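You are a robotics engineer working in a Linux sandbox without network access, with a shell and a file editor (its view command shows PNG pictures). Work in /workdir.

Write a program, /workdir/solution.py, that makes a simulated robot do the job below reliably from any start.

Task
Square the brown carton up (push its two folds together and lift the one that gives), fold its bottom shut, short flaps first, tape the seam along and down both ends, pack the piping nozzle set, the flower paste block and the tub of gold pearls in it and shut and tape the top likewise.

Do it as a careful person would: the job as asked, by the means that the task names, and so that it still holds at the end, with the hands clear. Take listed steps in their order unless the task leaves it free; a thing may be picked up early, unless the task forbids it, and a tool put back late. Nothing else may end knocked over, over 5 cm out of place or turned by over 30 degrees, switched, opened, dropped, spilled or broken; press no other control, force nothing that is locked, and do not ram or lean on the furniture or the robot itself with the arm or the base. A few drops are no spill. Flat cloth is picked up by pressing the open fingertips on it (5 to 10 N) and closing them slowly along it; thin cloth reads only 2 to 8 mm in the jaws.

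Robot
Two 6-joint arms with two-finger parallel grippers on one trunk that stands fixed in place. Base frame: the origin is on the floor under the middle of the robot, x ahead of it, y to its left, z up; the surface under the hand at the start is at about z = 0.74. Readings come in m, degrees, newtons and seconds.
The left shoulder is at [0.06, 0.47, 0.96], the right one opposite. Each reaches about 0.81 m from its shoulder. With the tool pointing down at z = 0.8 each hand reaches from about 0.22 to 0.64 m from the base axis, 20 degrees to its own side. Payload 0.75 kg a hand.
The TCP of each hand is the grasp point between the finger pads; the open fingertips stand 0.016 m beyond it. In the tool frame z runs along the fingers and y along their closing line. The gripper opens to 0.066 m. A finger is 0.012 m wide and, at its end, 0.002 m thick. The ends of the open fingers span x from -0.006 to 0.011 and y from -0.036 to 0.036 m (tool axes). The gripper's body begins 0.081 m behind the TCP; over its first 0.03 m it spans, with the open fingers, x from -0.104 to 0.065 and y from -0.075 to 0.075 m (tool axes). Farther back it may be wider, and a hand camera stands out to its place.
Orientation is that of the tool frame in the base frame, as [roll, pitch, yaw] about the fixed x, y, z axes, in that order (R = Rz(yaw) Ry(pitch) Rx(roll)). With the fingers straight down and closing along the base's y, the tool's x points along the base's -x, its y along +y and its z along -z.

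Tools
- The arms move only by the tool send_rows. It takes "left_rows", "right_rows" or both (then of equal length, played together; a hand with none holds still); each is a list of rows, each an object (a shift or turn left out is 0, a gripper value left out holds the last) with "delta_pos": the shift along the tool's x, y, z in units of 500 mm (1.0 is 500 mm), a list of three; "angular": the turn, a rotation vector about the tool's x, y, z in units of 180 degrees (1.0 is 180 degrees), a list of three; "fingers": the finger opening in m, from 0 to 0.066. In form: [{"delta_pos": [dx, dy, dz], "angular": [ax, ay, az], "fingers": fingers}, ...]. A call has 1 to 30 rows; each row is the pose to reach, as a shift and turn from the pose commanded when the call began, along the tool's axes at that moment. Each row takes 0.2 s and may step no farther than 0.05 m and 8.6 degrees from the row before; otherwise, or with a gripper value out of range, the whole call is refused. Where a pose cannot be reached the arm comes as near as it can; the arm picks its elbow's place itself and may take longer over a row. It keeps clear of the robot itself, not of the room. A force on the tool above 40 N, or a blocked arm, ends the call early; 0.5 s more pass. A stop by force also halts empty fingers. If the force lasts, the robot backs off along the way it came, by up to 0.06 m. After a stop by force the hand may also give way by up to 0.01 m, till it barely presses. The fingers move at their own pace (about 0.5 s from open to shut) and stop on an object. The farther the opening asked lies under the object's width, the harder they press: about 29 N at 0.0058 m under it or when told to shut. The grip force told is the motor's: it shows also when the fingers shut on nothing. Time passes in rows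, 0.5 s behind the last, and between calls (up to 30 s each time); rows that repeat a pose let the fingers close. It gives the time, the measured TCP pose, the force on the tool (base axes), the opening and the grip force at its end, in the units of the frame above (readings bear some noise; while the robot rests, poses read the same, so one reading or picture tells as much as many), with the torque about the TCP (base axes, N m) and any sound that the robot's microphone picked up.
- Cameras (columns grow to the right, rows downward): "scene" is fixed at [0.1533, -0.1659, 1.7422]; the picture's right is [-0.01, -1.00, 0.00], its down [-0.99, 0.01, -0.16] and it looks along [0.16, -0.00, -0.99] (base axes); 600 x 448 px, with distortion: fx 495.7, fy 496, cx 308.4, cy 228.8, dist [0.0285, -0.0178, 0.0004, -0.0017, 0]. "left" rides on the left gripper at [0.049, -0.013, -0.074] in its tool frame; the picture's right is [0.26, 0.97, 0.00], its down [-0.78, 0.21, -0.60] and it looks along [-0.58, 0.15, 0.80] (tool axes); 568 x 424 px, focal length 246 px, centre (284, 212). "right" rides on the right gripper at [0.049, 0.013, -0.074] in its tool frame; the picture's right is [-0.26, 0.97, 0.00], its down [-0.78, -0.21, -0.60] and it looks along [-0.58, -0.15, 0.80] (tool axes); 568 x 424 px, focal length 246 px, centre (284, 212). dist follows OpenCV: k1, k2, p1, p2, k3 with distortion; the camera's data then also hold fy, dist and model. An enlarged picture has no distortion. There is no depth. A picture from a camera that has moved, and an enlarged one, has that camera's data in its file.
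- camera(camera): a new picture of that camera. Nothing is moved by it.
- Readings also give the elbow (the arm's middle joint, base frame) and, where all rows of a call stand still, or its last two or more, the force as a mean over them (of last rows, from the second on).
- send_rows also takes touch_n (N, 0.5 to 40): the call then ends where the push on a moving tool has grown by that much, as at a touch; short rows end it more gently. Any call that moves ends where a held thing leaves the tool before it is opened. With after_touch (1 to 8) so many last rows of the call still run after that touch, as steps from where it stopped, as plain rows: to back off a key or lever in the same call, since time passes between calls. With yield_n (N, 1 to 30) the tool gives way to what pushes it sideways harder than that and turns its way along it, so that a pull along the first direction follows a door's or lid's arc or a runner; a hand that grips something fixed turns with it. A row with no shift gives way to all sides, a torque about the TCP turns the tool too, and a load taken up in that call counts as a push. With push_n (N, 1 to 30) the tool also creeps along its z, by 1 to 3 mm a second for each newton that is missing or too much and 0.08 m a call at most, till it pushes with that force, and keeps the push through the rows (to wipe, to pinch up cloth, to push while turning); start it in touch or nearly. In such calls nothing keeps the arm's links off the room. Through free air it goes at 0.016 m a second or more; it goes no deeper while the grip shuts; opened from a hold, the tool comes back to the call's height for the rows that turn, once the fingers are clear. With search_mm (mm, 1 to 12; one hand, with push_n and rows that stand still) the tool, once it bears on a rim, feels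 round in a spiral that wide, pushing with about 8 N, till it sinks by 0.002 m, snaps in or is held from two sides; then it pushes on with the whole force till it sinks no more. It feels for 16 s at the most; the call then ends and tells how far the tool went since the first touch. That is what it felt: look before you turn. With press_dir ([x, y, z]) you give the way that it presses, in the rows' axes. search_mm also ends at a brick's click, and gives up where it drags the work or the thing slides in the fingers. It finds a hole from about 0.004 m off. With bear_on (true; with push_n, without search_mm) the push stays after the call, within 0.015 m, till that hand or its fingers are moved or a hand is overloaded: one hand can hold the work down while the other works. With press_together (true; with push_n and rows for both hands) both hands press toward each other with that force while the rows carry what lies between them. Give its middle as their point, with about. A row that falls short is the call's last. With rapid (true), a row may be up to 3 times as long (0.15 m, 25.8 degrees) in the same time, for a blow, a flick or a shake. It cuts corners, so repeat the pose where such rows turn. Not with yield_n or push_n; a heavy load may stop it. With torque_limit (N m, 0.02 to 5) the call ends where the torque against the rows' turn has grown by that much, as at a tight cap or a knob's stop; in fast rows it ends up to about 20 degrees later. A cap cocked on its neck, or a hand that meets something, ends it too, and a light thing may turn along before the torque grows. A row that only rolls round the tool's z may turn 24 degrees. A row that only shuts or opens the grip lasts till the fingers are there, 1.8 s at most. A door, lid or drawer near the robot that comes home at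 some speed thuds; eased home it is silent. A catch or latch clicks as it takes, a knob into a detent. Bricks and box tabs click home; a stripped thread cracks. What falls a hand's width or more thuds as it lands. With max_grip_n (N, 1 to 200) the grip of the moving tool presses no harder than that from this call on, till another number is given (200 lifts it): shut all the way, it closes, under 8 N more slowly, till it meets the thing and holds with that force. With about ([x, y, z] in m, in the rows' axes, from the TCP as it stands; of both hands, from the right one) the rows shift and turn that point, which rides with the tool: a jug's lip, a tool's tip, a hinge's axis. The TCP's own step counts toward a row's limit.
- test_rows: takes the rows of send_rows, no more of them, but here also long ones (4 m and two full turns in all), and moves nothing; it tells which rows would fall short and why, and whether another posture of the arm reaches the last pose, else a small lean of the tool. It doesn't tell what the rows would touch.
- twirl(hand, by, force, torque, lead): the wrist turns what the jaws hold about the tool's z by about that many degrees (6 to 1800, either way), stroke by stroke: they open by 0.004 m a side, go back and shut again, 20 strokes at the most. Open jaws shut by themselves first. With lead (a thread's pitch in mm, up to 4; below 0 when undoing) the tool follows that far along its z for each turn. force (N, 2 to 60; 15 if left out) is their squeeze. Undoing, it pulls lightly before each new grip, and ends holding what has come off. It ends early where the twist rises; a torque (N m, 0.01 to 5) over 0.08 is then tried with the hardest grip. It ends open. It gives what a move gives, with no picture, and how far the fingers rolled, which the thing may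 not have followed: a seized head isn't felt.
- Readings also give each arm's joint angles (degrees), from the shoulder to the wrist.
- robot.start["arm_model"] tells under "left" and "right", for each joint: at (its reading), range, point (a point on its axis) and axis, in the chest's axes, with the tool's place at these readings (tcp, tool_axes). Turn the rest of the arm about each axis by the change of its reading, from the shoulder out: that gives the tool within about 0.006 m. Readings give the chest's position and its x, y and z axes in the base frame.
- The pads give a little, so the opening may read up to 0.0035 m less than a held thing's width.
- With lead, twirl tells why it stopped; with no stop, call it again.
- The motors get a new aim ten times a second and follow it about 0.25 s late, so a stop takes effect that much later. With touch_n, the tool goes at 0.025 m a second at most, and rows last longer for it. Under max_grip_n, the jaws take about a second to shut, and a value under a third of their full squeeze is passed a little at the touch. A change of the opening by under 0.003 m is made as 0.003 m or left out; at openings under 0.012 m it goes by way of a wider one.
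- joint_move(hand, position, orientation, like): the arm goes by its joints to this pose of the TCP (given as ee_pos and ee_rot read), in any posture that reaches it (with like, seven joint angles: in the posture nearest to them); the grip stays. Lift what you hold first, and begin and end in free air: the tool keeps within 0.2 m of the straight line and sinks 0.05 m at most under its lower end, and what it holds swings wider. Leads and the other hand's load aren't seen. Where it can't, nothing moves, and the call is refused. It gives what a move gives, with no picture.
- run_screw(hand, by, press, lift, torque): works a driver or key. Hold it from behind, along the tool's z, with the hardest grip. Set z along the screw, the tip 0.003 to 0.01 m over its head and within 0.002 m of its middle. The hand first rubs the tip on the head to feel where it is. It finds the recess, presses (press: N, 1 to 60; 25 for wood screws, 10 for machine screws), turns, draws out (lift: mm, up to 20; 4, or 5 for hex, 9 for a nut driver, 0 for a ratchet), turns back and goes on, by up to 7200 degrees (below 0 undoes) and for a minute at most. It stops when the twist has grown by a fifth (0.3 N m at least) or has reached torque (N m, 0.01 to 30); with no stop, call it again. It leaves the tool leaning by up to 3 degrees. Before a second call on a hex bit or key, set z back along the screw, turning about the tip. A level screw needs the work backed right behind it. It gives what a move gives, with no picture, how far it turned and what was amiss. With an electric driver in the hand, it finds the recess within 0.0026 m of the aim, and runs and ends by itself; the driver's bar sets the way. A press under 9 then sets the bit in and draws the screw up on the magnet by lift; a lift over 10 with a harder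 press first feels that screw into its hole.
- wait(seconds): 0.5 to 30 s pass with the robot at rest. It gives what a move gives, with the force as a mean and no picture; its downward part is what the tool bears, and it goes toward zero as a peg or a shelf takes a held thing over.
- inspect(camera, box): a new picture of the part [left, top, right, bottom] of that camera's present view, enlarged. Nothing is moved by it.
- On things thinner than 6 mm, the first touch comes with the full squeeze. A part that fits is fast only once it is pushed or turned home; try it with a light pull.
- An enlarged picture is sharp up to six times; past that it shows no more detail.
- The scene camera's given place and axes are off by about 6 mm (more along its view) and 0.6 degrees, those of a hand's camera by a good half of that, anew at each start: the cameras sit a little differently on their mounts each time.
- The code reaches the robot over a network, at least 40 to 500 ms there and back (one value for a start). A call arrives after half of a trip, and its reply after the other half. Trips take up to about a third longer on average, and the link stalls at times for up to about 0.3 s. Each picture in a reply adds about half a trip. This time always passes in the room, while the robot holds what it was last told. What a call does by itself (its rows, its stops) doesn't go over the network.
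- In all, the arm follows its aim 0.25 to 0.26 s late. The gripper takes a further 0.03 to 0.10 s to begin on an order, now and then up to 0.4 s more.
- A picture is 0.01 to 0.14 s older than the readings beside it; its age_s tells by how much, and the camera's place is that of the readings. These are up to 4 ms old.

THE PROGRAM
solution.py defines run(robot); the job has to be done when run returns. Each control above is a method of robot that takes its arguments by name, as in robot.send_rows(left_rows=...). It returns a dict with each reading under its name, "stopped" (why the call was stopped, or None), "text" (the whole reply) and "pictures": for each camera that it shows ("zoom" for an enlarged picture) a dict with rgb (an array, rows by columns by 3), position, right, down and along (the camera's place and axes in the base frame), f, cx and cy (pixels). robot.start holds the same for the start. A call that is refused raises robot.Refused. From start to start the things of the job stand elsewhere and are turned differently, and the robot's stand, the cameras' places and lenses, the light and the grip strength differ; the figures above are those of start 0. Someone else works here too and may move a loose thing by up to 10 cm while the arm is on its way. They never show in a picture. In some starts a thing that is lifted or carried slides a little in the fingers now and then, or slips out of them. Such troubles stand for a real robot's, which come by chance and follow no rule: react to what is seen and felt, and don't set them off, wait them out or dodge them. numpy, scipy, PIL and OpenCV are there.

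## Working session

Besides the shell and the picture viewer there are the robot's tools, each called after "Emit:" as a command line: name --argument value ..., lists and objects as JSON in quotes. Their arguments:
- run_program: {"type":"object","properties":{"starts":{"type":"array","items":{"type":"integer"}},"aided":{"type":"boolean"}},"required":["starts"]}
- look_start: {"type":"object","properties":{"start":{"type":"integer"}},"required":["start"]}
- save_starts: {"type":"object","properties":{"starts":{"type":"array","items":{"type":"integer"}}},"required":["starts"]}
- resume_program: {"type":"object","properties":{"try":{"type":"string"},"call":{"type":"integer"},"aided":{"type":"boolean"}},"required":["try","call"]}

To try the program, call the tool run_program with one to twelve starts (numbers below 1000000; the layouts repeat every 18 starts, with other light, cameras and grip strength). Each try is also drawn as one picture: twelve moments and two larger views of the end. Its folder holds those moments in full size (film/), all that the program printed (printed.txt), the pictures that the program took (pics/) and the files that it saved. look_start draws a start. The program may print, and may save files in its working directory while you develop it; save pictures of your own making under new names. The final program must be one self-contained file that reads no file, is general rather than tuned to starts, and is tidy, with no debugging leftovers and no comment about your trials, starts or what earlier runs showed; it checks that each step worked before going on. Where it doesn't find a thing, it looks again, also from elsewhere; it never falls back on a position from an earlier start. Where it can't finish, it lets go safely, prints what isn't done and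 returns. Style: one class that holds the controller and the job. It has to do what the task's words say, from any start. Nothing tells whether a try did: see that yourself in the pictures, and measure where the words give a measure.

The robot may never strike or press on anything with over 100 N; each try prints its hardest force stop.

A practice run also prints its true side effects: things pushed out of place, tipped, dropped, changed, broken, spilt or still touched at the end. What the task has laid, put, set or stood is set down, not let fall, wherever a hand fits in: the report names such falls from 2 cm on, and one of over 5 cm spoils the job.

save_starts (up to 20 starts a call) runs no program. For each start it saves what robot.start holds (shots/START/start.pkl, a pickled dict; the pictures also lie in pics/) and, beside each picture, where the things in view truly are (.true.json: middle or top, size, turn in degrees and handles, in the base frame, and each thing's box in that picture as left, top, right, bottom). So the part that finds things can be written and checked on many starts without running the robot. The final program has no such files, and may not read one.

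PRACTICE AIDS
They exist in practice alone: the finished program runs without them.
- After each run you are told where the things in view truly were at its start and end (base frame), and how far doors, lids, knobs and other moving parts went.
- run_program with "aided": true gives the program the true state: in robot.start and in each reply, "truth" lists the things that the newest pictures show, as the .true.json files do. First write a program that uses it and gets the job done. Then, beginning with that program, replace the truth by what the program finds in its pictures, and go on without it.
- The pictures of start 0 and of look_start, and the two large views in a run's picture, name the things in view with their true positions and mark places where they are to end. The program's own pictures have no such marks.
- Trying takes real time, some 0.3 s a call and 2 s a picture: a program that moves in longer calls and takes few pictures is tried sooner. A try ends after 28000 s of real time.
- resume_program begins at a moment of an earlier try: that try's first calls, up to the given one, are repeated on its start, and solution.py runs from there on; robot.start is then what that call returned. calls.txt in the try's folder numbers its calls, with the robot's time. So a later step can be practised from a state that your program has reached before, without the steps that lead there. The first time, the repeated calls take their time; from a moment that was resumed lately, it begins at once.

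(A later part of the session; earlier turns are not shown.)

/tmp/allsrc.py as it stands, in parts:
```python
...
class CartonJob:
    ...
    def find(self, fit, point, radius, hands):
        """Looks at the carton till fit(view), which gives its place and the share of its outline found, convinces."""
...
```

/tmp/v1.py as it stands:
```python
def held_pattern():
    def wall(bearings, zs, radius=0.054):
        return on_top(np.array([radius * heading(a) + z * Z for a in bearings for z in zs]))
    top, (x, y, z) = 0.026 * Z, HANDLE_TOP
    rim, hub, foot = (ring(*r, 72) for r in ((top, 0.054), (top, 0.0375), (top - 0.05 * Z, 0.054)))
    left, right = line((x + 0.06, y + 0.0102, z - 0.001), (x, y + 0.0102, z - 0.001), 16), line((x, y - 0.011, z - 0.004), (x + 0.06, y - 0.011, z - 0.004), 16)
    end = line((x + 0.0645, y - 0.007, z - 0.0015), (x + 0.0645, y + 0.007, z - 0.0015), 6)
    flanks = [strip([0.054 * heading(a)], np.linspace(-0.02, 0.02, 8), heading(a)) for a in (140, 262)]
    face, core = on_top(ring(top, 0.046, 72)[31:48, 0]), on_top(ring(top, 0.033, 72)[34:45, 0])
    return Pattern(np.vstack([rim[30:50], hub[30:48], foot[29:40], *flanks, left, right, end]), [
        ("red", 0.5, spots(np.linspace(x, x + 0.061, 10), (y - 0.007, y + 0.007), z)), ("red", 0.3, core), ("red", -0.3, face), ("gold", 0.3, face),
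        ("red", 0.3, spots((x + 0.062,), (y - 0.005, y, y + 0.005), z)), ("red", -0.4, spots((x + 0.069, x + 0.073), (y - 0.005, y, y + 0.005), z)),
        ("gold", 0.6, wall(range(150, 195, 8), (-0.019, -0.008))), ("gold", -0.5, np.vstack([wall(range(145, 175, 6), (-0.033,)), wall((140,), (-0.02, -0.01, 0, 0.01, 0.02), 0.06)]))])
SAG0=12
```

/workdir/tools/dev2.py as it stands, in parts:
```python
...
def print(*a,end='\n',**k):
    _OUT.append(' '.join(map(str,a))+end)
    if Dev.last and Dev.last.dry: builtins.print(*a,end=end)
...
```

```bash
cd /workdir; python3 - <<'E'
import re
for r,ks in(('074_start207',(2,)),('074_start205',(1,3))):
    s=open(f'runs/{r}/out.txt').read(); s=re.sub(r' +',' ',s).replace('[ ','[').replace('!rip','r').replace(', rip','r')
    P=re.split(r'(?=\d+ felt \d+\s+\d+ T\d+/3/0)',s)[1:]
    P=[p for p in P if len(p)>30]
    for k in ks: print(r,k,re.split(r'tape l',P[k])[0][:2600],'\n')
E
```

```text
074_start207 2 6 felt 12 
 627 T30/3/0 -124,4>-126,-2,3o21.9 r 
 628 T30/4.5/0 -124,4>-124,-3,4o22.2 
 629 T30/5.5/0 -124,4>-127,-1,1o23.1 TRUE [-122 -6 5] th27 dw [-2 0 0] box [-3 -4 -2] -1 -124,18>-124,0,13o24.6 -124,26>-119,-2,29o25.5 -124,34>-118,-2,37o25.5 
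 634 T30/3.5/0 -124,42>-118,-1,46o25.5 -124,50>-116,0,57o25.5 -124,58>-92,2,77o22.8 642 felt 12 !snapr 
 643 T27/0/5 -94,65>-97,1,62 r 
 644 T24/2/8 -93,62>-88,-1,58o22.2 TRUE [-74 -10 64] th28 dw [-2 -1 -3] box [-3 -4 -2] -1 rr 
 646 T8/1.5/8 -40,58>-36,1,60o22.5 
 647 T8/0/8 -40,60>-40,-2,59 r 
 650 T-12/0.5/7.5 -25,60>-20,2,65o22.2 
 651 T-34/0.5/7.5 -12,65>-3,4,64o21.9 
 652 T-55/0.5/7.5 0,64>6,-2,53o22.5 653 held [1. -0. 5.] [6 18 0] 2.3
654 roll [0 0] 1.3 r 
 655 T-55/0.5/6.89286 25,53>28,0,47o23.4 r 
 656 T-55/0.5/5.92857 45,47>45,2,44o23.7 r 
 657 T-55/0.5/5.60714 65,44>68,2,41o24.0 
 658 T-55/0/5.5 80,41>78,0,38 92,41>90,0,38 98,41>98,0,37 104,41>102,0,38 110,41>110,0,38 116,37>115,1,36 122,31>119,0,32 128,25>124,1,28 134,25>131,0,26 !snap 
 667 T-55/0/0 131,38>133,0,39 668 held [1. -10. -7.] [-8 -21 32] 2.1

 669 T-55/-4/0 133,38>128,0,38o22.8 r 
 670 T-55/-4/0 128,38>128,2,35o23.4 
 671 T-55/-3.4/0 128,37>128,2,35o23.7 TRUE [122 -4 36] th-55 dw [1 -2 1] box [-4 -5 -2] -1 
 673 T-55/-3.1/0 128,28>127,2,31o23.7 r 
 674 T-55/-3.1/0 128,19>127,2,22o23.7 
 675 T-55/-3.1/0 128,10>127,1,14o23.7 TRUE [121 -6 15] th-57 dw [1 -3 1] box [-4 -5 -2] -1 r 
 677 T-55/-3.1/0 128,1>127,1,6o23.7 !snapr 
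 678 T-55/-3.1/0 128,-8>127,0,-3o23.7 
 679 T-45/-3.1/0 128,-8>128,2,-4o24.0 !snap 
 680 T-38/-3/0 128,-8>127,2,-3o24.0 684 held [-1. 18. -0.] [5 -1 -65] 2.2
690 box [367 -149] g55 err [-1 5 2] 1.1 sh87/92 [90 90 90 90] s0.93 BB90 BT90 FT90 LT90 RT90
692  

074_start205 1 8 felt 16 
 689 T30/3/0 -121,4>-119,-3,7o21.7 r 
 690 T30/4.5/0 -121,4>-119,-3,6o22.0 
 691 T30/5.5/0 -121,4>-120,-4,3o22.7 TRUE [-120 -13 8] th28 dw [1 -1 0] box [-5 -4 -2] -2 -121,18>-124,-2,9o24.1 -121,26>-114,-2,28o25.5 -121,34>-114,-3,36o25.5 -121,42>-114,-3,43o25.5 
 697 T30/3.5/0 -121,50>-91,3,66o23.4 702 felt 10 !snapr 
 703 T27/0/5 -91,64>-93,1,60 r 
 704 T24/2/8 -89,60>-84,-1,56o22.0 TRUE [-73 -8 65] th27 dw [-1 1 -3] box [-5 -4 -2] -2 rr 
 706 T8/1.5/8 -40,56>-34,3,58o22.0 
 707 T8/0/8 -40,58>-35,0,57 r 
 710 T-12/0.5/7.5 -25,58>-21,1,62o22.4 
 711 T-34/0.5/7.5 -12,62>-2,6,61o21.7 
 712 T-55/0.5/7.5 0,61>7,0,52o22.4 713 held [1. -0. 4.] [4 14 3] 2.2
r 
 714 T-55/0.5/7 25,52>29,1,44o23.4 TRUE [14 -12 63] th-61 dw [1 -3 6] box [-5 -4 -2] -2 r 
 716 T-55/0.5/6.03571 45,44>46,1,41o23.8 
 717 T-55/0.5/5.60714 65,41>66,1,39o24.1 
 718 T-55/0/5.5 80,39>79,-1,38 92,39>90,0,38 98,39>96,0,38 104,39>103,1,38 110,39>109,0,38 116,35>113,0,35 122,29>117,0,32 128,23>122,1,27 134,23>130,0,26 !snap 140,23>150,-3,16 
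 728 T-55/0/0 150,36>150,-1,33 729 held [1. -4. -9.] [-5 -29 13] 1.9

 730 T-55/-4/0 150,36>128,1,44o22.7 
 731 T-55/-4/0 128,36>119,1,43o22.7 r 
 732 T-55/-4/0 119,36>124,1,36o23.4 TRUE [120 -12 36] th-53 dw [3 -2 0] box [-5 -4 -2] -2 
 734 T-55/-3.5/0 124,35>125,3,34o23.8 
 735 T-55/-3.1/0 124,26>125,4,30o23.8 r 
 736 T-55/-3.1/0 124,17>124,1,22o23.8 TRUE [122 -12 21] th-55 dw [3 -2 -1] box [-5 -4 -2] -2 
 738 T-55/-3.1/0 124,8>124,1,13o23.8 r 
 739 T-55/-3.1/0 124,-1>125,0,3o23.8 !snapr 
 740 T-55/-3.1/0 124,-10>125,0,-5o23.8 TRUE [122 -13 -6] th-55 dw [3 -2 0] box [-5 -4 -2] -2 
 742 T-45/-3.1/0 124,-10>124,0,-6o24.1 !snap 
 743 T-38/-3/0 124,-10>125,-1,-6o24.1 748 held [1. 18. -1.] [3 1 -56] 2.2
vh0.86 756 box [370 -147] g52 err [-2 5 2] 1.8 sh87/92 [90 90 90 90] s0.86 BT90 FT90 LT90 RT90
758  
Traceback (most recent call last):
  File "<stdin>", line 6, in <module>
IndexError: list index out of range
```

```bash
cd /workdir; cat src/b_things.py
```

```text
# ---------------------------------------------------------------- the things

HALF_LENGTH, HALF_WIDTH, CARD = 0.105, 0.075, 0.0035    # the carton, inside
SHORT_HINGE, LONG_HINGE, FLAP = 0.047, 0.051, 0.075     # hinges above its middle, length of the flaps
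SLOT = 0.002                                            # a flap is shorter than its wall at each side
ON_FLAPS, ON_BOTTOM = TABLE + 0.126, TABLE + 0.0545     # height of its middle


FRONT, LEFT, BACK, RIGHT = range(4)                     # walls and flaps, by where they stand

# How a hand pinches a flap: how far from its middle, and leaning how much along it towards its camera's side.
Pinch = namedtuple("Pinch", "hand flap along lean")
HOLD_FRONT, HOLD_BACK = Pinch("right", FRONT, -0.045, -25), Pinch("left", BACK, 0.045, 25)
HOLDS, BENDS = (HOLD_FRONT, HOLD_BACK), (Pinch("right", FRONT, -0.04, 8), Pinch("left", BACK, 0.045, 8))
BEND_LEFT = Pinch("right", LEFT, 0.0, -15)

# Where the carton stands (x, y, bearing) on a cramped and on a roomy table, by purpose and by whether it is upright.
SPOTS = {("folding", False): ((0.325, -0.078, 134), (0.337, -0.078, 137)),
         ("closing", False): ((0.312, -0.15, 131), (0.34, -0.132, 136)),
         ("taping", False): ((0.32, -0.15, 134), (0.345, -0.135, 139)),
         ("turning", False): ((0.34, -0.01, 175), (0.34, -0.01, 175)),
         ("packing", True): ((0.335, 0.05, 140), (0.335, 0.05, 140)),
         ("folding", True): ((0.32, -0.11, 125), (0.35, -0.075, 137)),
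         ("closing", True): ((0.31, -0.16, 129), (0.352, -0.15, 133)),
         ("taping", True): ((0.315, -0.16, 131), (0.355, -0.15, 135))}


class Carton(namedtuple("Carton", "centre u flaps shear", defaults=((0, 0, 0, 0), 90.0))):
    """A standing carton: u runs along its seam to the left, v across it to the back; its upper flaps' angles."""

    @property
    def v(self):
        return np.cross(self.u, Z)

    def at(self, along, across, up):
        return self.centre + along * self.u + across * self.v + up * Z

    def hinge(self, flap):
        """The middle of an upper flap's hinge, and the outward normal of its wall."""
        slant = sind(self.shear) * self.v - cosd(self.shear) * self.u
        side = 1 if flap in (LEFT, BACK) else -1
        if flap in (FRONT, BACK):
            return self.centre + side * HALF_WIDTH * slant + LONG_HINGE * Z, side * self.v
        return self.centre + side * HALF_LENGTH * self.u + SHORT_HINGE * Z, side * np.cross(Z, slant)

    def on_flap(self, flap, angle, radius, along=0.0, off=CARD / 2):
        """A point on an upper flap at this angle: so far from its hinge, along it and off its inner face."""
        hinge, out = self.hinge(flap)
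        sideways = self.u if flap in (FRONT, BACK) else np.cross(out, Z) * np.sign(out @ self.u)
        return hinge + along * sideways + radius * (Z * cosd(angle) - out * sind(angle)) + off * (out * cosd(angle) + Z * sind(angle))

    def folded(self, flap, angle):
        return self._replace(flaps=tuple(angle if k == flap else a for k, a in enumerate(self.flaps)))

    def near(self, other, distance, degrees):
        return np.linalg.norm(self.centre - other.centre) < distance and self.u @ other.u > cosd(degrees)

    def moved(self, x):
        return self._replace(centre=vec(x[0], x[1], self.centre[2]), u=heading(x[2]))

    def blocks(self):
        lower = (0 if self.centre[2] > ON_BOTTOM + 0.03 else 90,) * 4
        return [b @ np.array([self.u, self.v, Z]) + self.centre for b in carton_blocks(self.shear, lower, self.flaps)]


def carton_blocks(shear=90.0, bottom=(0, 0, 0, 0), top=(0, 0, 0, 0)):
    """Walls and flaps (front, left, back, right; flaps in degrees from open) in the carton's own axes:
    x along the front wall to the left, y from it to the back wall, z from bottom to top."""
    slant = vec(-cosd(shear), sind(shear), 0)
    corner, blocks = -HALF_LENGTH * X - HALF_WIDTH * slant, []
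    for i, (way, length, hinge) in enumerate([(X, 2 * HALF_LENGTH, LONG_HINGE), (slant, 2 * HALF_WIDTH, SHORT_HINGE),
                                              (-X, 2 * HALF_LENGTH, LONG_HINGE), (-slant, 2 * HALF_WIDTH, SHORT_HINGE)]):
        out = np.cross(way, Z)
        blocks.append(block(corner - hinge * Z, length * way, 2 * hinge * Z, CARD * out))
        for end, angle in ((-Z, bottom[i]), (Z, top[i])):
            blocks.append(block(corner + hinge * end + SLOT * way, (length - 2 * SLOT) * way,
                                FLAP * (end * cosd(angle) - out * sind(angle)), CARD * (out * cosd(angle) + end * sind(angle))))
        corner = corner + length * way
    return blocks


def lying_shape(x):
    """The carton on its front wall; x: that wall's middle (x, y), the bearing of its length, the shear."""
    u = heading(x[2])
    R = np.column_stack([u, Z, np.cross(u, Z)])
    middle = vec(x[0], x[1], TABLE + CARD) + R @ vec(-cosd(x[3]), sind(x[3]), 0) * HALF_WIDTH
    return [b @ R.T + middle for b in carton_blocks(x[3])]


def flat_shape(x):
    return lying_shape(np.r_[x[:3], 2.0])



NOZZLES, PASTE, TUB, GUN, LEAFLET = "piping nozzle set", "flower paste block", "tub of gold pearls", "tape gun", "leaflet"
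ITEMS, TOPPLED = (NOZZLES, PASTE, TUB), "toppled tub"
LEAFLET_LEAN = 30

Size = namedtuple("Size", "length width height weight")  # of the toppled tub, the height at which it is taken
SIZES = {NOZZLES: Size(0.09, 0.052, 0.04, 1.0), PASTE: Size(0.085, 0.05, 0.034, 2.0),
         TUB: Size(0.048, 0.048, 0.064, 0.8), TOPPLED: Size(0.064, 0.048, 0.032, 0.8)}

# The tape gun, in its own axes from the middle of its roll: x towards the nose, z out of its upper side as it lies.
GUN_LOAD, GUN_LEVEL = (5.2, vec(0.032, -0.015, -0.1)), TABLE + 0.029    # its weight, and where the wrist feels that
ROLLER, GUN_GRIP, HANDLE_TOP = vec(0.1055, -0.0625, 0), vec(-0.0815, -0.0275, -0.003), vec(-0.1255, -0.0275, 0.016)
ROLLING = LONG_HINGE + CARD + 0.012                     # the roller on the shut flaps, above the carton's middle
GUN_BODY = np.array([c + r * heading(a) + z * Z for c, r in ((ZERO, 0.054), (ROLLER, 0.012), (vec(-0.178, -0.0275, 0), 0.011))
                     for a in range(0, 360, 30) for z in (-0.028, 0.028)])


def gun_grasp(gun, slant):
    """The hand on the handle of the gun as it lies at (x, y, bearing): upright, to drag it, or with the
    camera towards its nose and the fingers slanting that way, which keeps it from sagging when lifted."""
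    R = spin(Z, gun[2])
    return Goal(vec(*gun[:2], GUN_LEVEL) + R @ GUN_GRIP, R @ (axes(-Z, -X) if slant is None else axes(vec(sind(slant), 0, -cosd(slant)), X)))


def leaflet_gap(leaflet, points):
    """How far points stay from the leaflet, whose foot has its middle at (x, y, bearing)."""
    x, y, z = ((points - vec(*leaflet[:2], TABLE)) @ spin(Z, leaflet[2])).T
    return np.max([z * sind(LEAFLET_LEAN) - y * cosd(LEAFLET_LEAN), np.abs(x) - 0.21, z - 0.265], 0).min()
```

```bash
cd /workdir; cat > tools/tr.py <<'E'
import re,sys
for a in sys.argv[1:]:
    r,*ks=a.split(':')
    s=open(f'/workdir/runs/{r}/out.txt').read(); s=re.sub(r' +',' ',s).replace('[ ','[').replace('!rip','r').replace(', rip','r')
    P=re.split(r'(?=\n \d+ T\d+/3/0)',s)[1:]
    for k in map(int,ks) if ks else range(len(P)):
        p=re.split(r'tape l|tape_seam',P[k])[0]; p=re.sub(r'\n \d+ ',' ',p); p=re.sub(r'box \[.*?\] -?\d+|\d+ box.*','',p); p=re.sub(r'-?\d+,-?\d+>','',p); p=re.sub(r'\s+',' ',p); p=re.sub(r'(\.\d)\d+',r'\1',p)
        print(r,k,p,'\n')
E
python3 tools/tr.py 074_start205:0:3 074_start206:1:2 074_start207:1:3 074_start210:1
```

```text
074_start205 0  T30/3/0 -120,-2,7o21.7 r T30/4.5/0 -120,-3,4o22.0 T30/5.5/0 -120,-2,3o22.7 TRUE [-119 -6 5] th28 dw [1 0 0] r -122,-3,14o23.4 -122,-1,23o24.1 r -119,-2,36o24.8 -118,-1,44o24.8 r T30/3.5/0 -117,0,55o24.8 -94,3,72o23.4 304 felt 9 r T27/0/5 -95,2,63 T24/2/8 -86,-3,61o22.0 TRUE [-76 -7 64] th27 dw [0 1 -3] rr T8/1.5/8 -35,0,61o22.0 T8/0/8 -38,-2,60 r T-12/0.5/7.5 -23,0,64o22.0 T-34/0.5/7.5 -6,4,64o21.7 r T-55/0.5/7.5 6,3,55o22.4 315 held [1. -2. 3.] [3 12 9] 2.3 T-55/0.5/7 28,0,49o23.1 TRUE [15 1 62] th-59 dw [1 0 5] r T-55/0.5/6.3 45,2,47o23.4 r T-55/0.5/6.0 65,1,48o23.4 T-55/0/5.5 78,1,47 r 89,1,46 96,0,47 r 101,0,46 108,-1,46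 113,0,46 119,1,42 123,2,37 128,0,37 155,-6,12 T-55/0/0 154,0,37 331 held [1. -4. -8.] [-5 -25 14] 2.0 T-55/-4/0 130,1,46o22.7 r T-55/-4/0 122,0,46o22.7 TRUE [121 -1 42] th-56 dw [2 0 -1] T-55/-4/0 123,1,41o23.1 T-55/-3.9/0 125,1,34o24.1 r T-55/-3/0 124,2,33o24.1 TRUE [121 -4 30] th-55 dw [4 -1 0] T-55/-3/0 124,1,24o24.1 T-55/-3/0 123,0,14o24.1 r T-55/-3/0 123,0,5o24.1 TRUE [121 -7 3] th-55 dw [3 -2 0] T-55/-3/0 124,0,-2o24.1 T-45/-3/0 122,1,-4o24.1 !snap T-38/-3/0 125,2,-2o24.1 350 held [0. 18. -1.] [2 -1 -55] 2.2 vh0.8 360  

074_start205 3  T30/3/0 -117,-3,6o21.7 r T30/4.5/0 -117,-5,5o22.0 T30/5.5/0 -118,-4,3o22.7 TRUE [-120 -4 5] th27 dw [2 0 1] r -124,-3,9o24.1 -115,-2,27o25.2 -113,-1,39o25.5 T30/3.5/0 -113,-2,44o25.5 -111,1,56o25.5 -82,4,79o22.7 813 felt 13 r T27/0/5 -90,5,63 r T24/2/8 -82,1,60o22.0 TRUE [-74 1 65] th26 dw [1 2 -2] rr T8/1.5/8 -35,1,60o22.0 T8/0/8 -35,0,59 r T-12/0.5/7.5 -21,-2,63o22.4 T-34/0.5/7.5 -2,4,61o21.7 T-55/0.5/7.5 8,0,51o22.4 824 held [2. -1. 4.] [4 16 2] 2.2 r T-55/0.5/7 28,-1,43o23.4 TRUE [10 -8 63] th-61 dw [1 -2 7] r T-55/0.5/6.0 48,1,40o23.8 r T-55/0.5/5.6 67,1,39o23.8 r T-55/0/5.5 78,1,38 91,0,37 98,0,37 102,0,37 110,-2,37 112,0,35 119,1,31 124,2,26 131,0,26 152,-3,15 !snap T-55/0/0 153,-2,31 840 held [1. -6. -7.] [-1 -22 15] 1.9 T-55/-4/0 128,0,38o22.4 r T-55/-4/0 124,2,38o22.7 T-55/-4/0 126,1,32o23.4 TRUE [121 0 35] th-53 dw [3 0 0] T-55/-3.5/0 126,2,31o23.8 r T-55/-3.1/0 126,1,27o23.8 T-55/-3.1/0 126,2,19o23.8 TRUE [120 -3 22] th-56 dw [4 -1 1] T-55/-3.1/0 126,1,10o23.8 r T-55/-3.1/0 125,1,0o23.8 !snapr T-55/-3.1/0 125,0,-9o23.8 TRUE [120 -3 -6] th-56 dw [3 -1 1] T-45/-3.1/0 125,1,-9o23.8 !snap T-38/-3.1/0 125,0,-8o23.8 858 held [-0. 19. -1.] [1 0 -58] 2.1 vh0.8 868  

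074_start206 1  T30/3/0 -118,-4,8o21.8 r T30/4.5/0 -118,-5,6o22.1 T30/5.5/0 -122,-3,1o23.1 TRUE [-120 -2 1] th28 dw [0 0 0] r -128,-2,12o24.1 -119,-2,28o25.7 -117,-2,38o26.1 T30/3.5/0 -118,-1,45o26.1 -116,0,56o26.1 -85,2,83o22.4 601 felt 17 r T27/0/5 -95,3,65 r T24/2/8 -89,0,62o22.1 TRUE [-80 -10 64] th26 dw [-1 -1 -2] rr T8/1.5/8 -35,-1,63o22.4 T8/0/8 -36,-1,62 T-12/0.5/7.5 -22,3,65o22.1 r T-34/0.5/7.5 -4,4,62o21.8 T-55/0.5/7.5 8,1,50o22.8 612 held [-1. -1. 4.] [10 16 6] 1.9 r T-55/0.5/6.7 29,1,46o23.4 r T-55/0.5/6.1 48,3,43o23.8 r T-55/0.5/5.7 65,2,42o23.8 r T-55/0/5.5 79,2,42 91,2,42 r 97,0,42 104,0,42 109,-1,42 113,1,40 120,1,36 124,2,31 131,0,30 148,-3,11 T-55/0/0 149,-4,33 627 held [0. -3. -4.] [-2 -14 13] 1.8 T-55/-4/0 130,1,45o21.8 T-55/-4/0 124,1,37o22.4 TRUE [120 -2 37] th-53 dw [3 1 -2] !snapr T-55/-4/0 125,1,33o23.4 T-55/-3.6/0 128,0,33o23.8 r T-55/-3.2/0 127,0,30o23.8 TRUE [122 -4 31] th-55 dw [7 0 0] T-55/-3.2/0 127,1,22o23.8 T-55/-3.2/0 127,1,13o23.8 r T-55/-3.2/0 127,1,4o23.8 TRUE [122 -5 4] th-55 dw [6 -1 0] !snapr T-55/-3.2/0 127,0,-5o23.8 T-45/-3.1/0 126,-1,-6o23.8 !snap T-38/-3.1/0 128,-1,-4o23.8 645 held [-1. -3. 1.] [15 3 20] 1.5 vh0.9 655  

074_start206 2  T30/3/0 -119,-3,4o22.1 r T30/4.5/0 -119,-4,3o22.8 T30/5.5/0 -119,-4,5o23.1 TRUE [-120 -2 9] th29 dw [-1 -1 0] r -125,-1,13o24.1 -118,-3,28o25.4 -117,-3,38o25.7 T30/3.5/0 -117,-1,46o25.7 -78,3,79o22.1 709 felt 17 r T27/0/5 -92,3,61 r T24/2/8 -86,-2,59o21.8 TRUE [-81 -6 63] th25 dw [0 -1 -2] rr T8/1.5/8 -34,-1,59o22.1 T8/0/8 -36,-1,59 T-12/0.5/7.5 -24,0,61o21.8 T-34/0.5/7.5 -9,4,59o21.8 r T-55/0.5/7.5 8,1,48o22.8 720 held [2. -2. 6.] [11 21 5] 2.1 r T-55/0.5/6.7 27,3,46o23.1 r T-55/0.5/6.4 47,4,43o23.8 r T-55/0.5/5.7 67,2,43o23.8 r T-55/0/5.5 80,2,43 91,1,43 r 97,0,42 102,0,42 109,0,43 r 112,0,42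 119,1,39 125,3,33 131,0,33 147,-5,12 T-55/0/0 148,-4,36 735 held [-0. 13. -5.] [3 -17 -45] 1.7 T-55/-4/0 129,2,45o22.4 T-55/-4/0 120,1,45o22.4 TRUE [125 -48 49] th-53 dw [4 -14 -2] T-55/-4/0 120,1,42o22.8 T-55/-4.3/0 126,2,34o23.8 T-55/-3.2/0 120,1,35o23.4 TRUE [125 -47 40] th-55 dw [3 -14 -1] T-55/-3.6/0 118,-3,29o23.4 T-55/-3.6/0 111,0,28o22.8 T-55/-4.3/0 96,1,26o22.1 TRUE [128 -60 34] th-58 dw [0 -19 -3] T-55/-4.5/0 84,1,8o21.8 !snap T-45/-4/0 86,2,0o22.1 753 held [1. -9. 1.] [7 2 27] 2.0 vh0.9 763  

074_start207 1  T30/3/0 -123,-3,3o21.9 r T30/4.5/0 -120,-4,6o22.2 T30/5.5/0 -125,-1,1o23.1 TRUE [-119 -5 9] th29 dw [-2 -1 -2] r -123,-2,14o24.3 -119,-2,28o25.2 -118,-1,35o25.2 -118,-2,43o25.2 T30/3.5/0 -114,0,56o25.2 -85,3,80o22.5 377 felt 16 r T27/0/5 -95,2,61 T24/2/8 -84,-2,58o21.9 TRUE [-73 4 64] th28 dw [0 2 -4] rrr T8/1.5/8 -34,-1,58o22.2 T8/0/8 -36,0,57 T-12/0.5/7.5 -21,2,63o22.5 r T-34/0.5/7.5 -3,4,64o21.9 T-55/0.5/7.5 7,0,55o22.5 388 held [1. 1. 4.] [4 15 0] 2.3 389 roll [4 -5] 1.0 T-55/0.5/6.8 28,0,50o23.1 r T-55/0.5/6.2 46,2,48o23.4 r T-55/0.5/5.9 66,2,47o23.4 r T-55/0/5.5 78,2,48 r 90,1,48 97,1,48 r 102,0,47 107,0,48 113,0,46 119,1,42 124,1,38 128,0,37 155,-5,12 T-55/0/0 155,-1,39 404 held [2. -3. -9.] [-6 -29 10] 2.0 T-55/-4/0 133,1,49o22.8 r T-55/-4/0 126,0,47o22.8 T-55/-4/0 128,1,39o23.4 TRUE [121 9 39] th-55 dw [1 0 1] T-55/-3.4/0 129,1,39o23.7 T-55/-3.1/0 128,1,33o23.7 r T-55/-3.1/0 129,0,25o23.7 TRUE [120 7 24] th-56 dw [3 -1 1] T-55/-3.1/0 128,1,16o23.7 r T-55/-3.1/0 129,1,7o23.7 T-55/-3.1/0 129,1,-2o23.7 TRUE [122 6 -3] th-56 dw [3 -1 1] T-45/-3.1/0 127,1,-2o23.7 !snap T-38/-3.1/0 128,0,-1o23.7 423 held [-1. 16. -1.] [6 -1 -55] 2.2 431  

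074_start207 3  T30/3/0 -125,-2,4o21.9 r T30/4.5/0 -123,-3,6o22.2 T30/5.5/0 -126,1,3o23.1 TRUE [-120 -4 7] th28 dw [0 -1 -1] r -124,0,15o24.6 -119,-1,29o25.5 -118,-3,37o25.5 T30/3.5/0 -118,-2,47o25.5 -95,2,67o23.1 737 felt 10 r T27/0/5 -97,0,62 r T24/2/8 -90,-3,58o22.2 TRUE [-75 1 65] th27 dw [1 2 -3] rr T8/1.5/8 -35,1,59o22.2 T8/0/8 -36,1,59 r T-12/0.5/7.5 -20,2,63o22.5 T-34/0.5/7.5 -5,4,62o21.9 T-55/0.5/7.5 6,-1,52o22.5 748 held [1. 0. 5.] [5 18 -3] 2.3 749 roll [-1 -1] 1.2 r T-55/0.5/6.8 28,1,46o23.4 r T-55/0.5/5.9 47,1,43o24.0 r T-55/0.5/5.5 65,1,41o24.0 r T-55/0/5.5 78,0,41 91,0,41 r 95,0,41 101,0,40 107,1,41 r 112,1,39 118,0,35 123,2,30 129,1,29 !snap 156,-5,6 T-55/0/0 155,0,38 764 held [2. -3. -10.] [-6 -31 10] 1.9 T-55/-4/0 132,-1,49o23.1 TRUE [128 -8 49] th-59 dw [3 -2 1] r T-55/-4/0 123,1,48o23.1 T-55/-4/0 126,1,38o23.7 T-55/-3.1/0 124,3,41o23.7 TRUE [122 -3 40] th-56 dw [3 -2 0] T-55/-3.1/0 123,1,33o23.7 r T-55/-3.1/0 123,1,25o23.7 T-55/-3.1/0 124,-1,14o23.7 TRUE [122 -6 14] th-56 dw [3 -2 0] r T-55/-3.1/0 125,0,5o24.0 !snapr T-55/-3/0 125,1,-2o24.0 T-45/-3/0 124,0,-4o24.0 !snap T-38/-3/0 124,2,-4o24.0 783 held [-0. 17. -1.] [4 -2 -55] 2.2 791  

074_start210 1  T30/3/0 -124,-2,4o22.0 r T30/4.5/0 -121,-2,7o22.0 T30/5.5/0 -119,-2,10o22.1 TRUE [-119 -2 12] th30 dw [-1 1 1] r -119,-4,19o22.3 -118,-3,29o22.3 r -118,-2,38o22.3 T30/3.5/0 -118,0,46o22.3 r -110,2,59o22.3 -101,2,67o22.3 528 felt 12 T27/0/5 -95,2,59 r T24/2/8 -84,-2,57o22.0 TRUE [-77 1 64] th27 dw [-1 2 -2] rr T8/1.5/8 -34,-2,57o22.1 T8/0/8 -35,-1,56 r T-12/0.5/7.5 -22,1,60o22.1 T-34/0.5/7.5 -5,7,60o22.0 T-55/0.5/7.5 6,1,54o22.3 539 held [2. 8. 4.] [-3 16 -21] 2.2 540 roll [3 -19] 0.9 r T-55/0.5/7 29,2,49o22.9 TRUE [15 -5 64] th-60 dw [1 -7 6] r T-55/0.5/6.6 45,3,48o23.0 r T-55/0.5/6.5 67,1,46o23.2 r T-55/0/5.5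 79,1,46 r 92,-1,46 98,0,46 r 104,0,46 109,0,46 112,1,45 119,2,42 144,-5,19 T-55/0/0 145,-3,34 554 held [2. -5. -4.] [0 -12 12] 2.2 T-55/-4/0 124,2,45o22.0 r T-55/-4/0 119,2,42o22.1 TRUE [122 -7 40] th-54 dw [1 -8 -2] T-55/-4/0 117,1,40o22.3 T-55/-4.5/0 118,1,38o22.7 r T-55/-4.4/0 118,1,27o23.2 TRUE [122 -10 28] th-52 dw [2 -9 -1] T-55/-3.9/0 119,-2,16o23.6 T-55/-3.4/0 119,1,11o23.6 T-55/-3.4/0 118,1,3o23.6 TRUE [123 -13 5] th-54 dw [4 -10 -1] T-55/-3.4/0 118,0,-5o23.6 !snap T-45/-3.3/0 118,-2,-6o23.6 571 held [-0. 7. -0.] [6 0 -39] 2.3 579  
```

```bash
cd /workdir; python3 - <<'E'
import re,glob
for f in sorted(glob.glob('runs/0[67]*/out.txt')):
    s=open(f).read(); s=re.sub(r' +',' ',s).replace('[ ','[').replace('!rip','r').replace(', rip','r')
    for p in re.split(r'(?=\n \d+ T\d+/3/0)',s)[1:]:
        t=int(re.match(r'\n \d+ T(\d+)',p)[1])
        c=re.split(r'felt',p)[0]
        th=re.search(r'th(-?\d+)',c); c2=re.sub(r'TRUE.*?box \[.*?\] -?\d+','',c)
        c2=c2[c2.find('/5.5/0'):] 
        n=len(re.findall(r' r+\b',c2)); o=max(map(float,re.findall(r'o(\d+\.\d)',c)))
        if t!=30 or o>24.3 or n<2: print(f[5:-8].replace('start',''),t,th and th[1],o,n,end=' | ')
E
```

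```text
061_1 15 14 25.7 1 | 061_1 15 21 22.1 0 | 061_1 15 9 31.0 0 | 061_11 15 15 22.9 3 | 061_15 15 15 22.9 3 | 061_16 15 16 23.0 3 | 061_17 15 13 25.7 1 | 061_17 15 13 26.4 1 | 061_17 15 13 25.7 1 | 061_2 26 24 23.9 2 | 061_2 22 17 24.8 3 | 061_2 18 16 25.9 3 | 061_2 15 14 26.3 0 | 061_5 15 16 25.2 4 | 061_6 15 13 24.1 4 | 061_6 30 27 24.6 5 | 061_6 26 24 23.2 3 | 061_9 18 17 24.1 3 | 062_17 30 30 23.8 0 | 062_17 30 28 26.7 1 | 062_17 30 30 26.7 0 | 062_17 30 28 26.7 1 | 062_2 30 27 25.4 3 | 062_2 30 28 24.4 3 | 062_2 30 27 25.7 2 | 062_5 30 27 24.9 3 | 070_4 30 28 24.8 2 | 072_17 30 29 26.7 1 | 072_25 30 30 24.4 2 | 074_108 30 29 24.0 1 | 074_108 30 30 23.1 1 | 074_205 30 28 24.8 3 | 074_205 30 28 25.5 0 | 074_205 30 28 25.5 0 | 074_205 30 27 25.5 1 | 074_206 30 28 26.1 1 | 074_206 30 29 25.7 1 | 074_207 30 28 25.5 1 | 074_207 30 29 25.2 1 | 074_207 30 27 25.5 0 | 074_207 30 28 25.5 1 | 074_208 26 26 25.8 1 | 074_208 30 29 25.5 1 | 074_208 30 29 25.8 1 | 074_208 30 29 25.5 2 | 074_31 30 43 22.9 1 | 074_31 30 26 22.6 0 | 074_31 30 27 22.6 0 | 074_31 18 15 22.9 3 | 
```

```bash
cd /workdir; sed -e 's/(-0.019, -0.008)/(-0.021, -0.008)/; s/(-0.033,)/(-0.035,)/' /tmp/v1.py > /tmp/v7.py; sed -e 's/top - 0.05 \* Z/top - 0.0515 * Z/; s/top, (x, y, z) = 0.026/top, (x, y, z) = 0.025/' /tmp/v7.py > /tmp/v8.py; for v in 7 8; do python3 tools/heldchk.py /tmp/v$v.py | cut -c1-420; done
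```

```text
129 chains; first: roller err mean [ 4  1 -7] sd [5 6 6] rot mean [ 0.6  0.1 -0. ] sd [1.7 1.6 0.9]
swing err pct [ 1.6  3.   4.7  8.2 18.5] q pct [1.25 1.82 2.21 2.4 ]
bad swing | 061_1:483 9 q2.6 | 072_25:555 7 q2.0 | 072_25:687* -7 q2.5 | 074_108:635 -5 q2.4 | 074_206:353* -8 q2.2 | 074_206:645* -8 q1.7 | 074_208:297 12 q1.9 | 074_208:400 15 q2.0 | 074_208:495 18 q2.0 | 074_208:513* 5 q1.4 | 074_208:577 5 q2.4 | 074_208:591 18 q2.0 | 074_208:608* 5 q1.4 | 074_209:565* -14 q2.1 | 074_210:307* -5 q2.0 | 074_210:571* -10 q2.2 | 074_31:484 5 q2.8
bad first | 061_1:452 [ 1 -6 16] q2.5 g[ -8   1 -13] true[-9 -1 -4] | 061_6:228 [ 4 -8 10] q2.6 g[ 4  0 -6] true[ -2   5 -11]
129 chains; first: roller err mean [ 4  1 -4] sd [4 6 6] rot mean [ 0.8 -0.5  0.1] sd [1.7 1.8 0.9]
swing err pct [ 1.3  3.1  4.4  7.5 18.8] q pct [1.32 1.86 2.22 2.41]
bad swing | 061_1:483 11 q2.5 | 074_108:635 -5 q2.4 | 074_205:858* -5 q2.6 | 074_206:353* -5 q2.2 | 074_206:645* -8 q1.7 | 074_208:297 14 q1.9 | 074_208:318* 5 q1.4 | 074_208:400 14 q2.0 | 074_208:495 19 q2.0 | 074_208:513* 7 q1.4 | 074_208:591 16 q2.0 | 074_208:608* 5 q1.4 | 074_209:565* -14 q2.1 | 074_210:571* -10 q2.3 | 074_31:484 6 q2.9
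bad first | 061_1:452 [ 4 -6 25] q2.5 g[ -4   0 -20] true[-9 -1 -4] | 061_6:228 [ 3 -8 12] q2.5 g[ 4 -1 -5] true[ -2   5 -11]
```

```bash
cd /workdir; tools/e.sh 074_start207 074_start205 074_start208 074_start204; cat src/d_survey.py; cat tools/mk2.py
```

```text
074_start207: M1 80|M1tube 134|M2 144|M2shut 237|tape_seam: the tape does not cover the seam and both ends|M3 435|M4 457|M5 514|M5shut 607|tape_seam: the tape does not cover the seam and both ends|M6 795|M7 806|
074_start205: M1 78|M1tube 129|M2 140|shut: the front flap does not go down|M2shut 269|M3 366|M4 392|M5 458|M5shut 562|tape_seam: the tape does not cover the seam and both ends|tape_seam: the tape does not cover the seam and both ends|M6 874|M7 886|
074_start208: park: the flower paste block is not in the jaws|M1 88|M1tube 134|M2 144|M2shut 237|STOP 319 row 9 (right hand): force |tape_seam: (right hand): force at 40 N |STOP 422 row 8 (right hand): force |tape_seam: (right hand): force at 40 N |STOP 514 row 9 (right hand): force |tape_seam: (right hand): force at 51 N |tape_seam: the tape does not cover the seam and both ends|FAIL Setback('the tape does not cover the seam and both ends') ['attempt:1158', |
074_start204: M1 71|M1tube 116|M2 126|M2shut 215|M3 310|M4 332|!thud|STOP 355 row 5 (left hand): the held thing left the tool; the comman|pack: (left hand): the held thing left the tool|pack: the piping nozzle set lies awkwardly|pack: the piping nozzle set is not in the jaws|pack: the piping nozzle set is not in the jaws|pack: the piping nozzle set is not in the jaws|pack: the piping nozzle set is not in the jaws|pack: the piping nozzle set is not in the jaws|pack: the piping nozzle set is not in the jaws|FAIL Setback('the piping nozzle set is not in the jaws') ['pick:1329', 'check_it|

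    # ------------------------------------------------------------ survey

    def sights(self, point, radius, hands):
        """Pictures of a place, for as long as more are asked for: the scene camera's, then those of these free hands."""
        if self.overhead:
            yield self.look("scene", point, radius)
        for h in sorted(hands, key=lambda h: np.linalg.norm(point - shoulder(h))):
            before = self.want[h]
            self.go(**{h: overlooking(h, point, 1.18, np.interp(point[2], (TABLE, 0.8, 0.87), (0.21, 0.115, 0.075)))}, by_joints=True, rest=1)
            view = self.look(h)
            self.go(**{h: before}, by_joints=True)
            yield view

    def find(self, fit, point, radius, hands):
        """Looks at the carton till fit(view), which gives its place and the share of its outline found, convinces."""
        found = []
        for view in self.sights(point, radius, hands):
            found.append(fit(view))
            self.note_view(view, found[-1])
            if found[-1][1] > 0.6:
                break
        place, share = max(found, key=lambda f: f[1])
        self.note_share(share)
        self.expect(share > 0.35, "the carton is not seen")
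        return place

    def find_flat(self, near):
        return self.find(fit_flat, vec(*near[:2], TABLE), 0.38, HANDS)

    def find_tube(self, guess):
        return self.find(lambda view: fit_tube(view, guess), vec(*guess[:2], TABLE + 0.05) - 0.04 * heading(guess[2]), 0.3, HANDS)

    def find_carton(self, guess, hands):
        """The standing carton, near where it is expected and with its flaps about as they are believed to be."""
        return self.find(lambda view: fit_carton(view, guess), guess.centre, 0.22, hands)

    def calibrate(self):
        """Learns the offsets of joints and cameras by looking at the flat carton from several sides."""
        flat = self.find_flat(TABLE_MIDDLE)
        middle = vec(*flat[:2], TABLE + 0.005) - 0.075 * heading(flat[2])
        shots = [(self.look("scene", middle, 0.23), "scene", None)] if self.overhead else []
        for h in HANDS:
            for angles in SURVEY:
                self.go(**{h: looking_at(h, middle, *angles)}, by_joints=True, rest=1)
                shots.append((self.snap(h), h, self.read_joints(h)))
            self.rest(h)
        self.expect((np.abs(self.find_flat(TABLE_MIDDLE) - flat) < (0.008, 0.008, 2)).all(), "the carton was moved during the survey")
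        errors, flat, sound = solve_errors(shots, flat)
        self.expect(sound, "the survey's pictures do not agree")
        for h in HANDS:
            self.model[h] = self.model[h] + errors[h][:6] - self.errors[h][:6]
            self.want[h] = Goal(*forward(h, self.model[h])[:2])
        self.errors = errors
        return flat

    def confirm(self, shape, place):
        """With the hands near it, makes sure that the carton has not been moved from this place (x, y, bearing)."""
        if not self.overhead:
            return
        view, spread = self.look("scene", np.vstack(shape(place)).mean(0), 0.23), vec(0.02, 0.02, 5)
        here = fit_outline(view, shape, place, spread / 8, (4,), 2.5)[2]
        other, _, there = fit_outline(view, shape, rough_place(view, shape, place, range(-24, 25, 6)), spread, (20, 8, 3), 2.5)
        self.note_confirm(other - place, here, there)
        self.expect(there < here + 0.15 or (np.abs(other - place) < (0.012, 0.012, 6)).all(), "the carton has been moved")

    def confirm_carton(self):
        self.confirm(lambda x: self.box.moved(x).blocks(), np.r_[self.box.centre[:2], bearing(self.box.u)])

    def recognise(self, view, name, low, high):
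        """The best sighting of a thing in a picture; the tub may have toppled, once it has been handled."""
        screens = () if name == LEAFLET else (self.places[LEAFLET], self.box)
        kinds = (TUB, TOPPLED) if name == TUB and name in self.handled else (name,)
        found = [find_pattern(view, kind, low, high, *screens) for kind in kinds]
        return max(found, key=lambda sighting: sighting.likeness - 0.2 * (sighting.kind == TOPPLED))

    def seek(self, name, closely=False):
        """Finds a thing anywhere: in the scene's picture unless told, else with a hand's camera from several places."""
        def by_hand(place, anew=False):
            self.go(**{hand: sight_of(name, place, anew)}, by_joints=True, rest=1)
            return self.recognise(self.look(hand), name, low, high)

        def sightings():
            if self.overhead and not closely:
                first = self.recognise(self.look(), name, low, high)
                xy, radius = first.place[:2], 0.2 if name == GUN else 0.09
                yield first if name == LEAFLET else self.recognise(
                    self.look("scene", vec(*xy, TABLE + 0.04), radius), name, xy - 0.03, xy + 0.03)
            for sight in (self.places[name], *sights) if name in self.places else sights:
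                first = by_hand(sight)
                if first.likeness > SURE[name] + 0.2 and np.linalg.norm(first.place[:2] - sight[:2]) < 0.2:
                    yield first
                elif first.likeness > SURE[name] / 3:
                    second = by_hand(first.place, anew=True)
                    yield second
                    if second.near(first.place, 0.025, 12):
                        yield second._replace(likeness=0.7 * (first.likeness + second.likeness))

        hand, low, high, _, sights = WHERE[name]
        for found in sightings():
            self.note_found("seek", name, found)
            if found.likeness > SURE[name]:
                self.places[name], self.kinds[name] = found.place, found.kind
                return
        raise Setback(f"the {name} is not seen")

    def hover(self, hand, name, above):
        """Takes the hand over a thing, where above(place) is its goal, till its camera shows the thing there."""
        for _ in range(4):
            before, kind = self.places[name], self.kinds[name]
            self.go(**{hand: above(before)}, by_joints=True, rest=1)
            self.settle(hand)
            found = self.recognise(self.look(hand), name, before[:2] - 0.11, before[:2] + 0.11)
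            self.note_found("hover", name, found)
            if found.likeness > SURE[name] or found.likeness > SURE[name] / 2 and found.kind == kind and found.near(before, 0.012, 6):
                self.places[name], self.kinds[name] = found.place, found.kind
                if found.kind == kind and found.near(before, 0.02, 15):
                    return found.place
            else:
                self.go(**{hand: shifted(self.want[hand], 0.08 * Z)})
                self.rest(hand)
                self.seek(name)
                if self.kinds[name] == kind and np.linalg.norm((self.places[name] - before)[:2]) < 0.008:
                    self.go(**{hand: above(self.places[name])}, by_joints=True, rest=1)
                    return self.places[name]
        raise Setback(f"the {name} does not stay in its place")
import sys,base64,glob
# mk2.py exp.py [state.pkl]
src=''.join(open(f).read() for f in sorted(glob.glob('/workdir/src/[a-y]_*.py')))+open('/workdir/tools/dev2.py').read()
st='None'
if len(sys.argv)>2: st='pickle.loads(__import__("base64").b64decode(%r))'%base64.b64encode(open(sys.argv[2],'rb').read())
src+='\nSTATE='+st+'\n'+open(sys.argv[1]).read()
src+='''
_run=run
def run(robot):
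    try: _run(robot)
    except Exception as e:
        if robot.__class__.__name__=='F': raise
        import traceback; print('FAIL',repr(e)[:150],[f'{f.name}:{f.lineno}' for f in traceback.extract_tb(e.__traceback__)[2:]][-5:]); builtins.print(_OUT[-1])
    finally:
        if Dev.last: Dev.last.dump()
'''
open('/workdir/solution.py','w').write(src)
```

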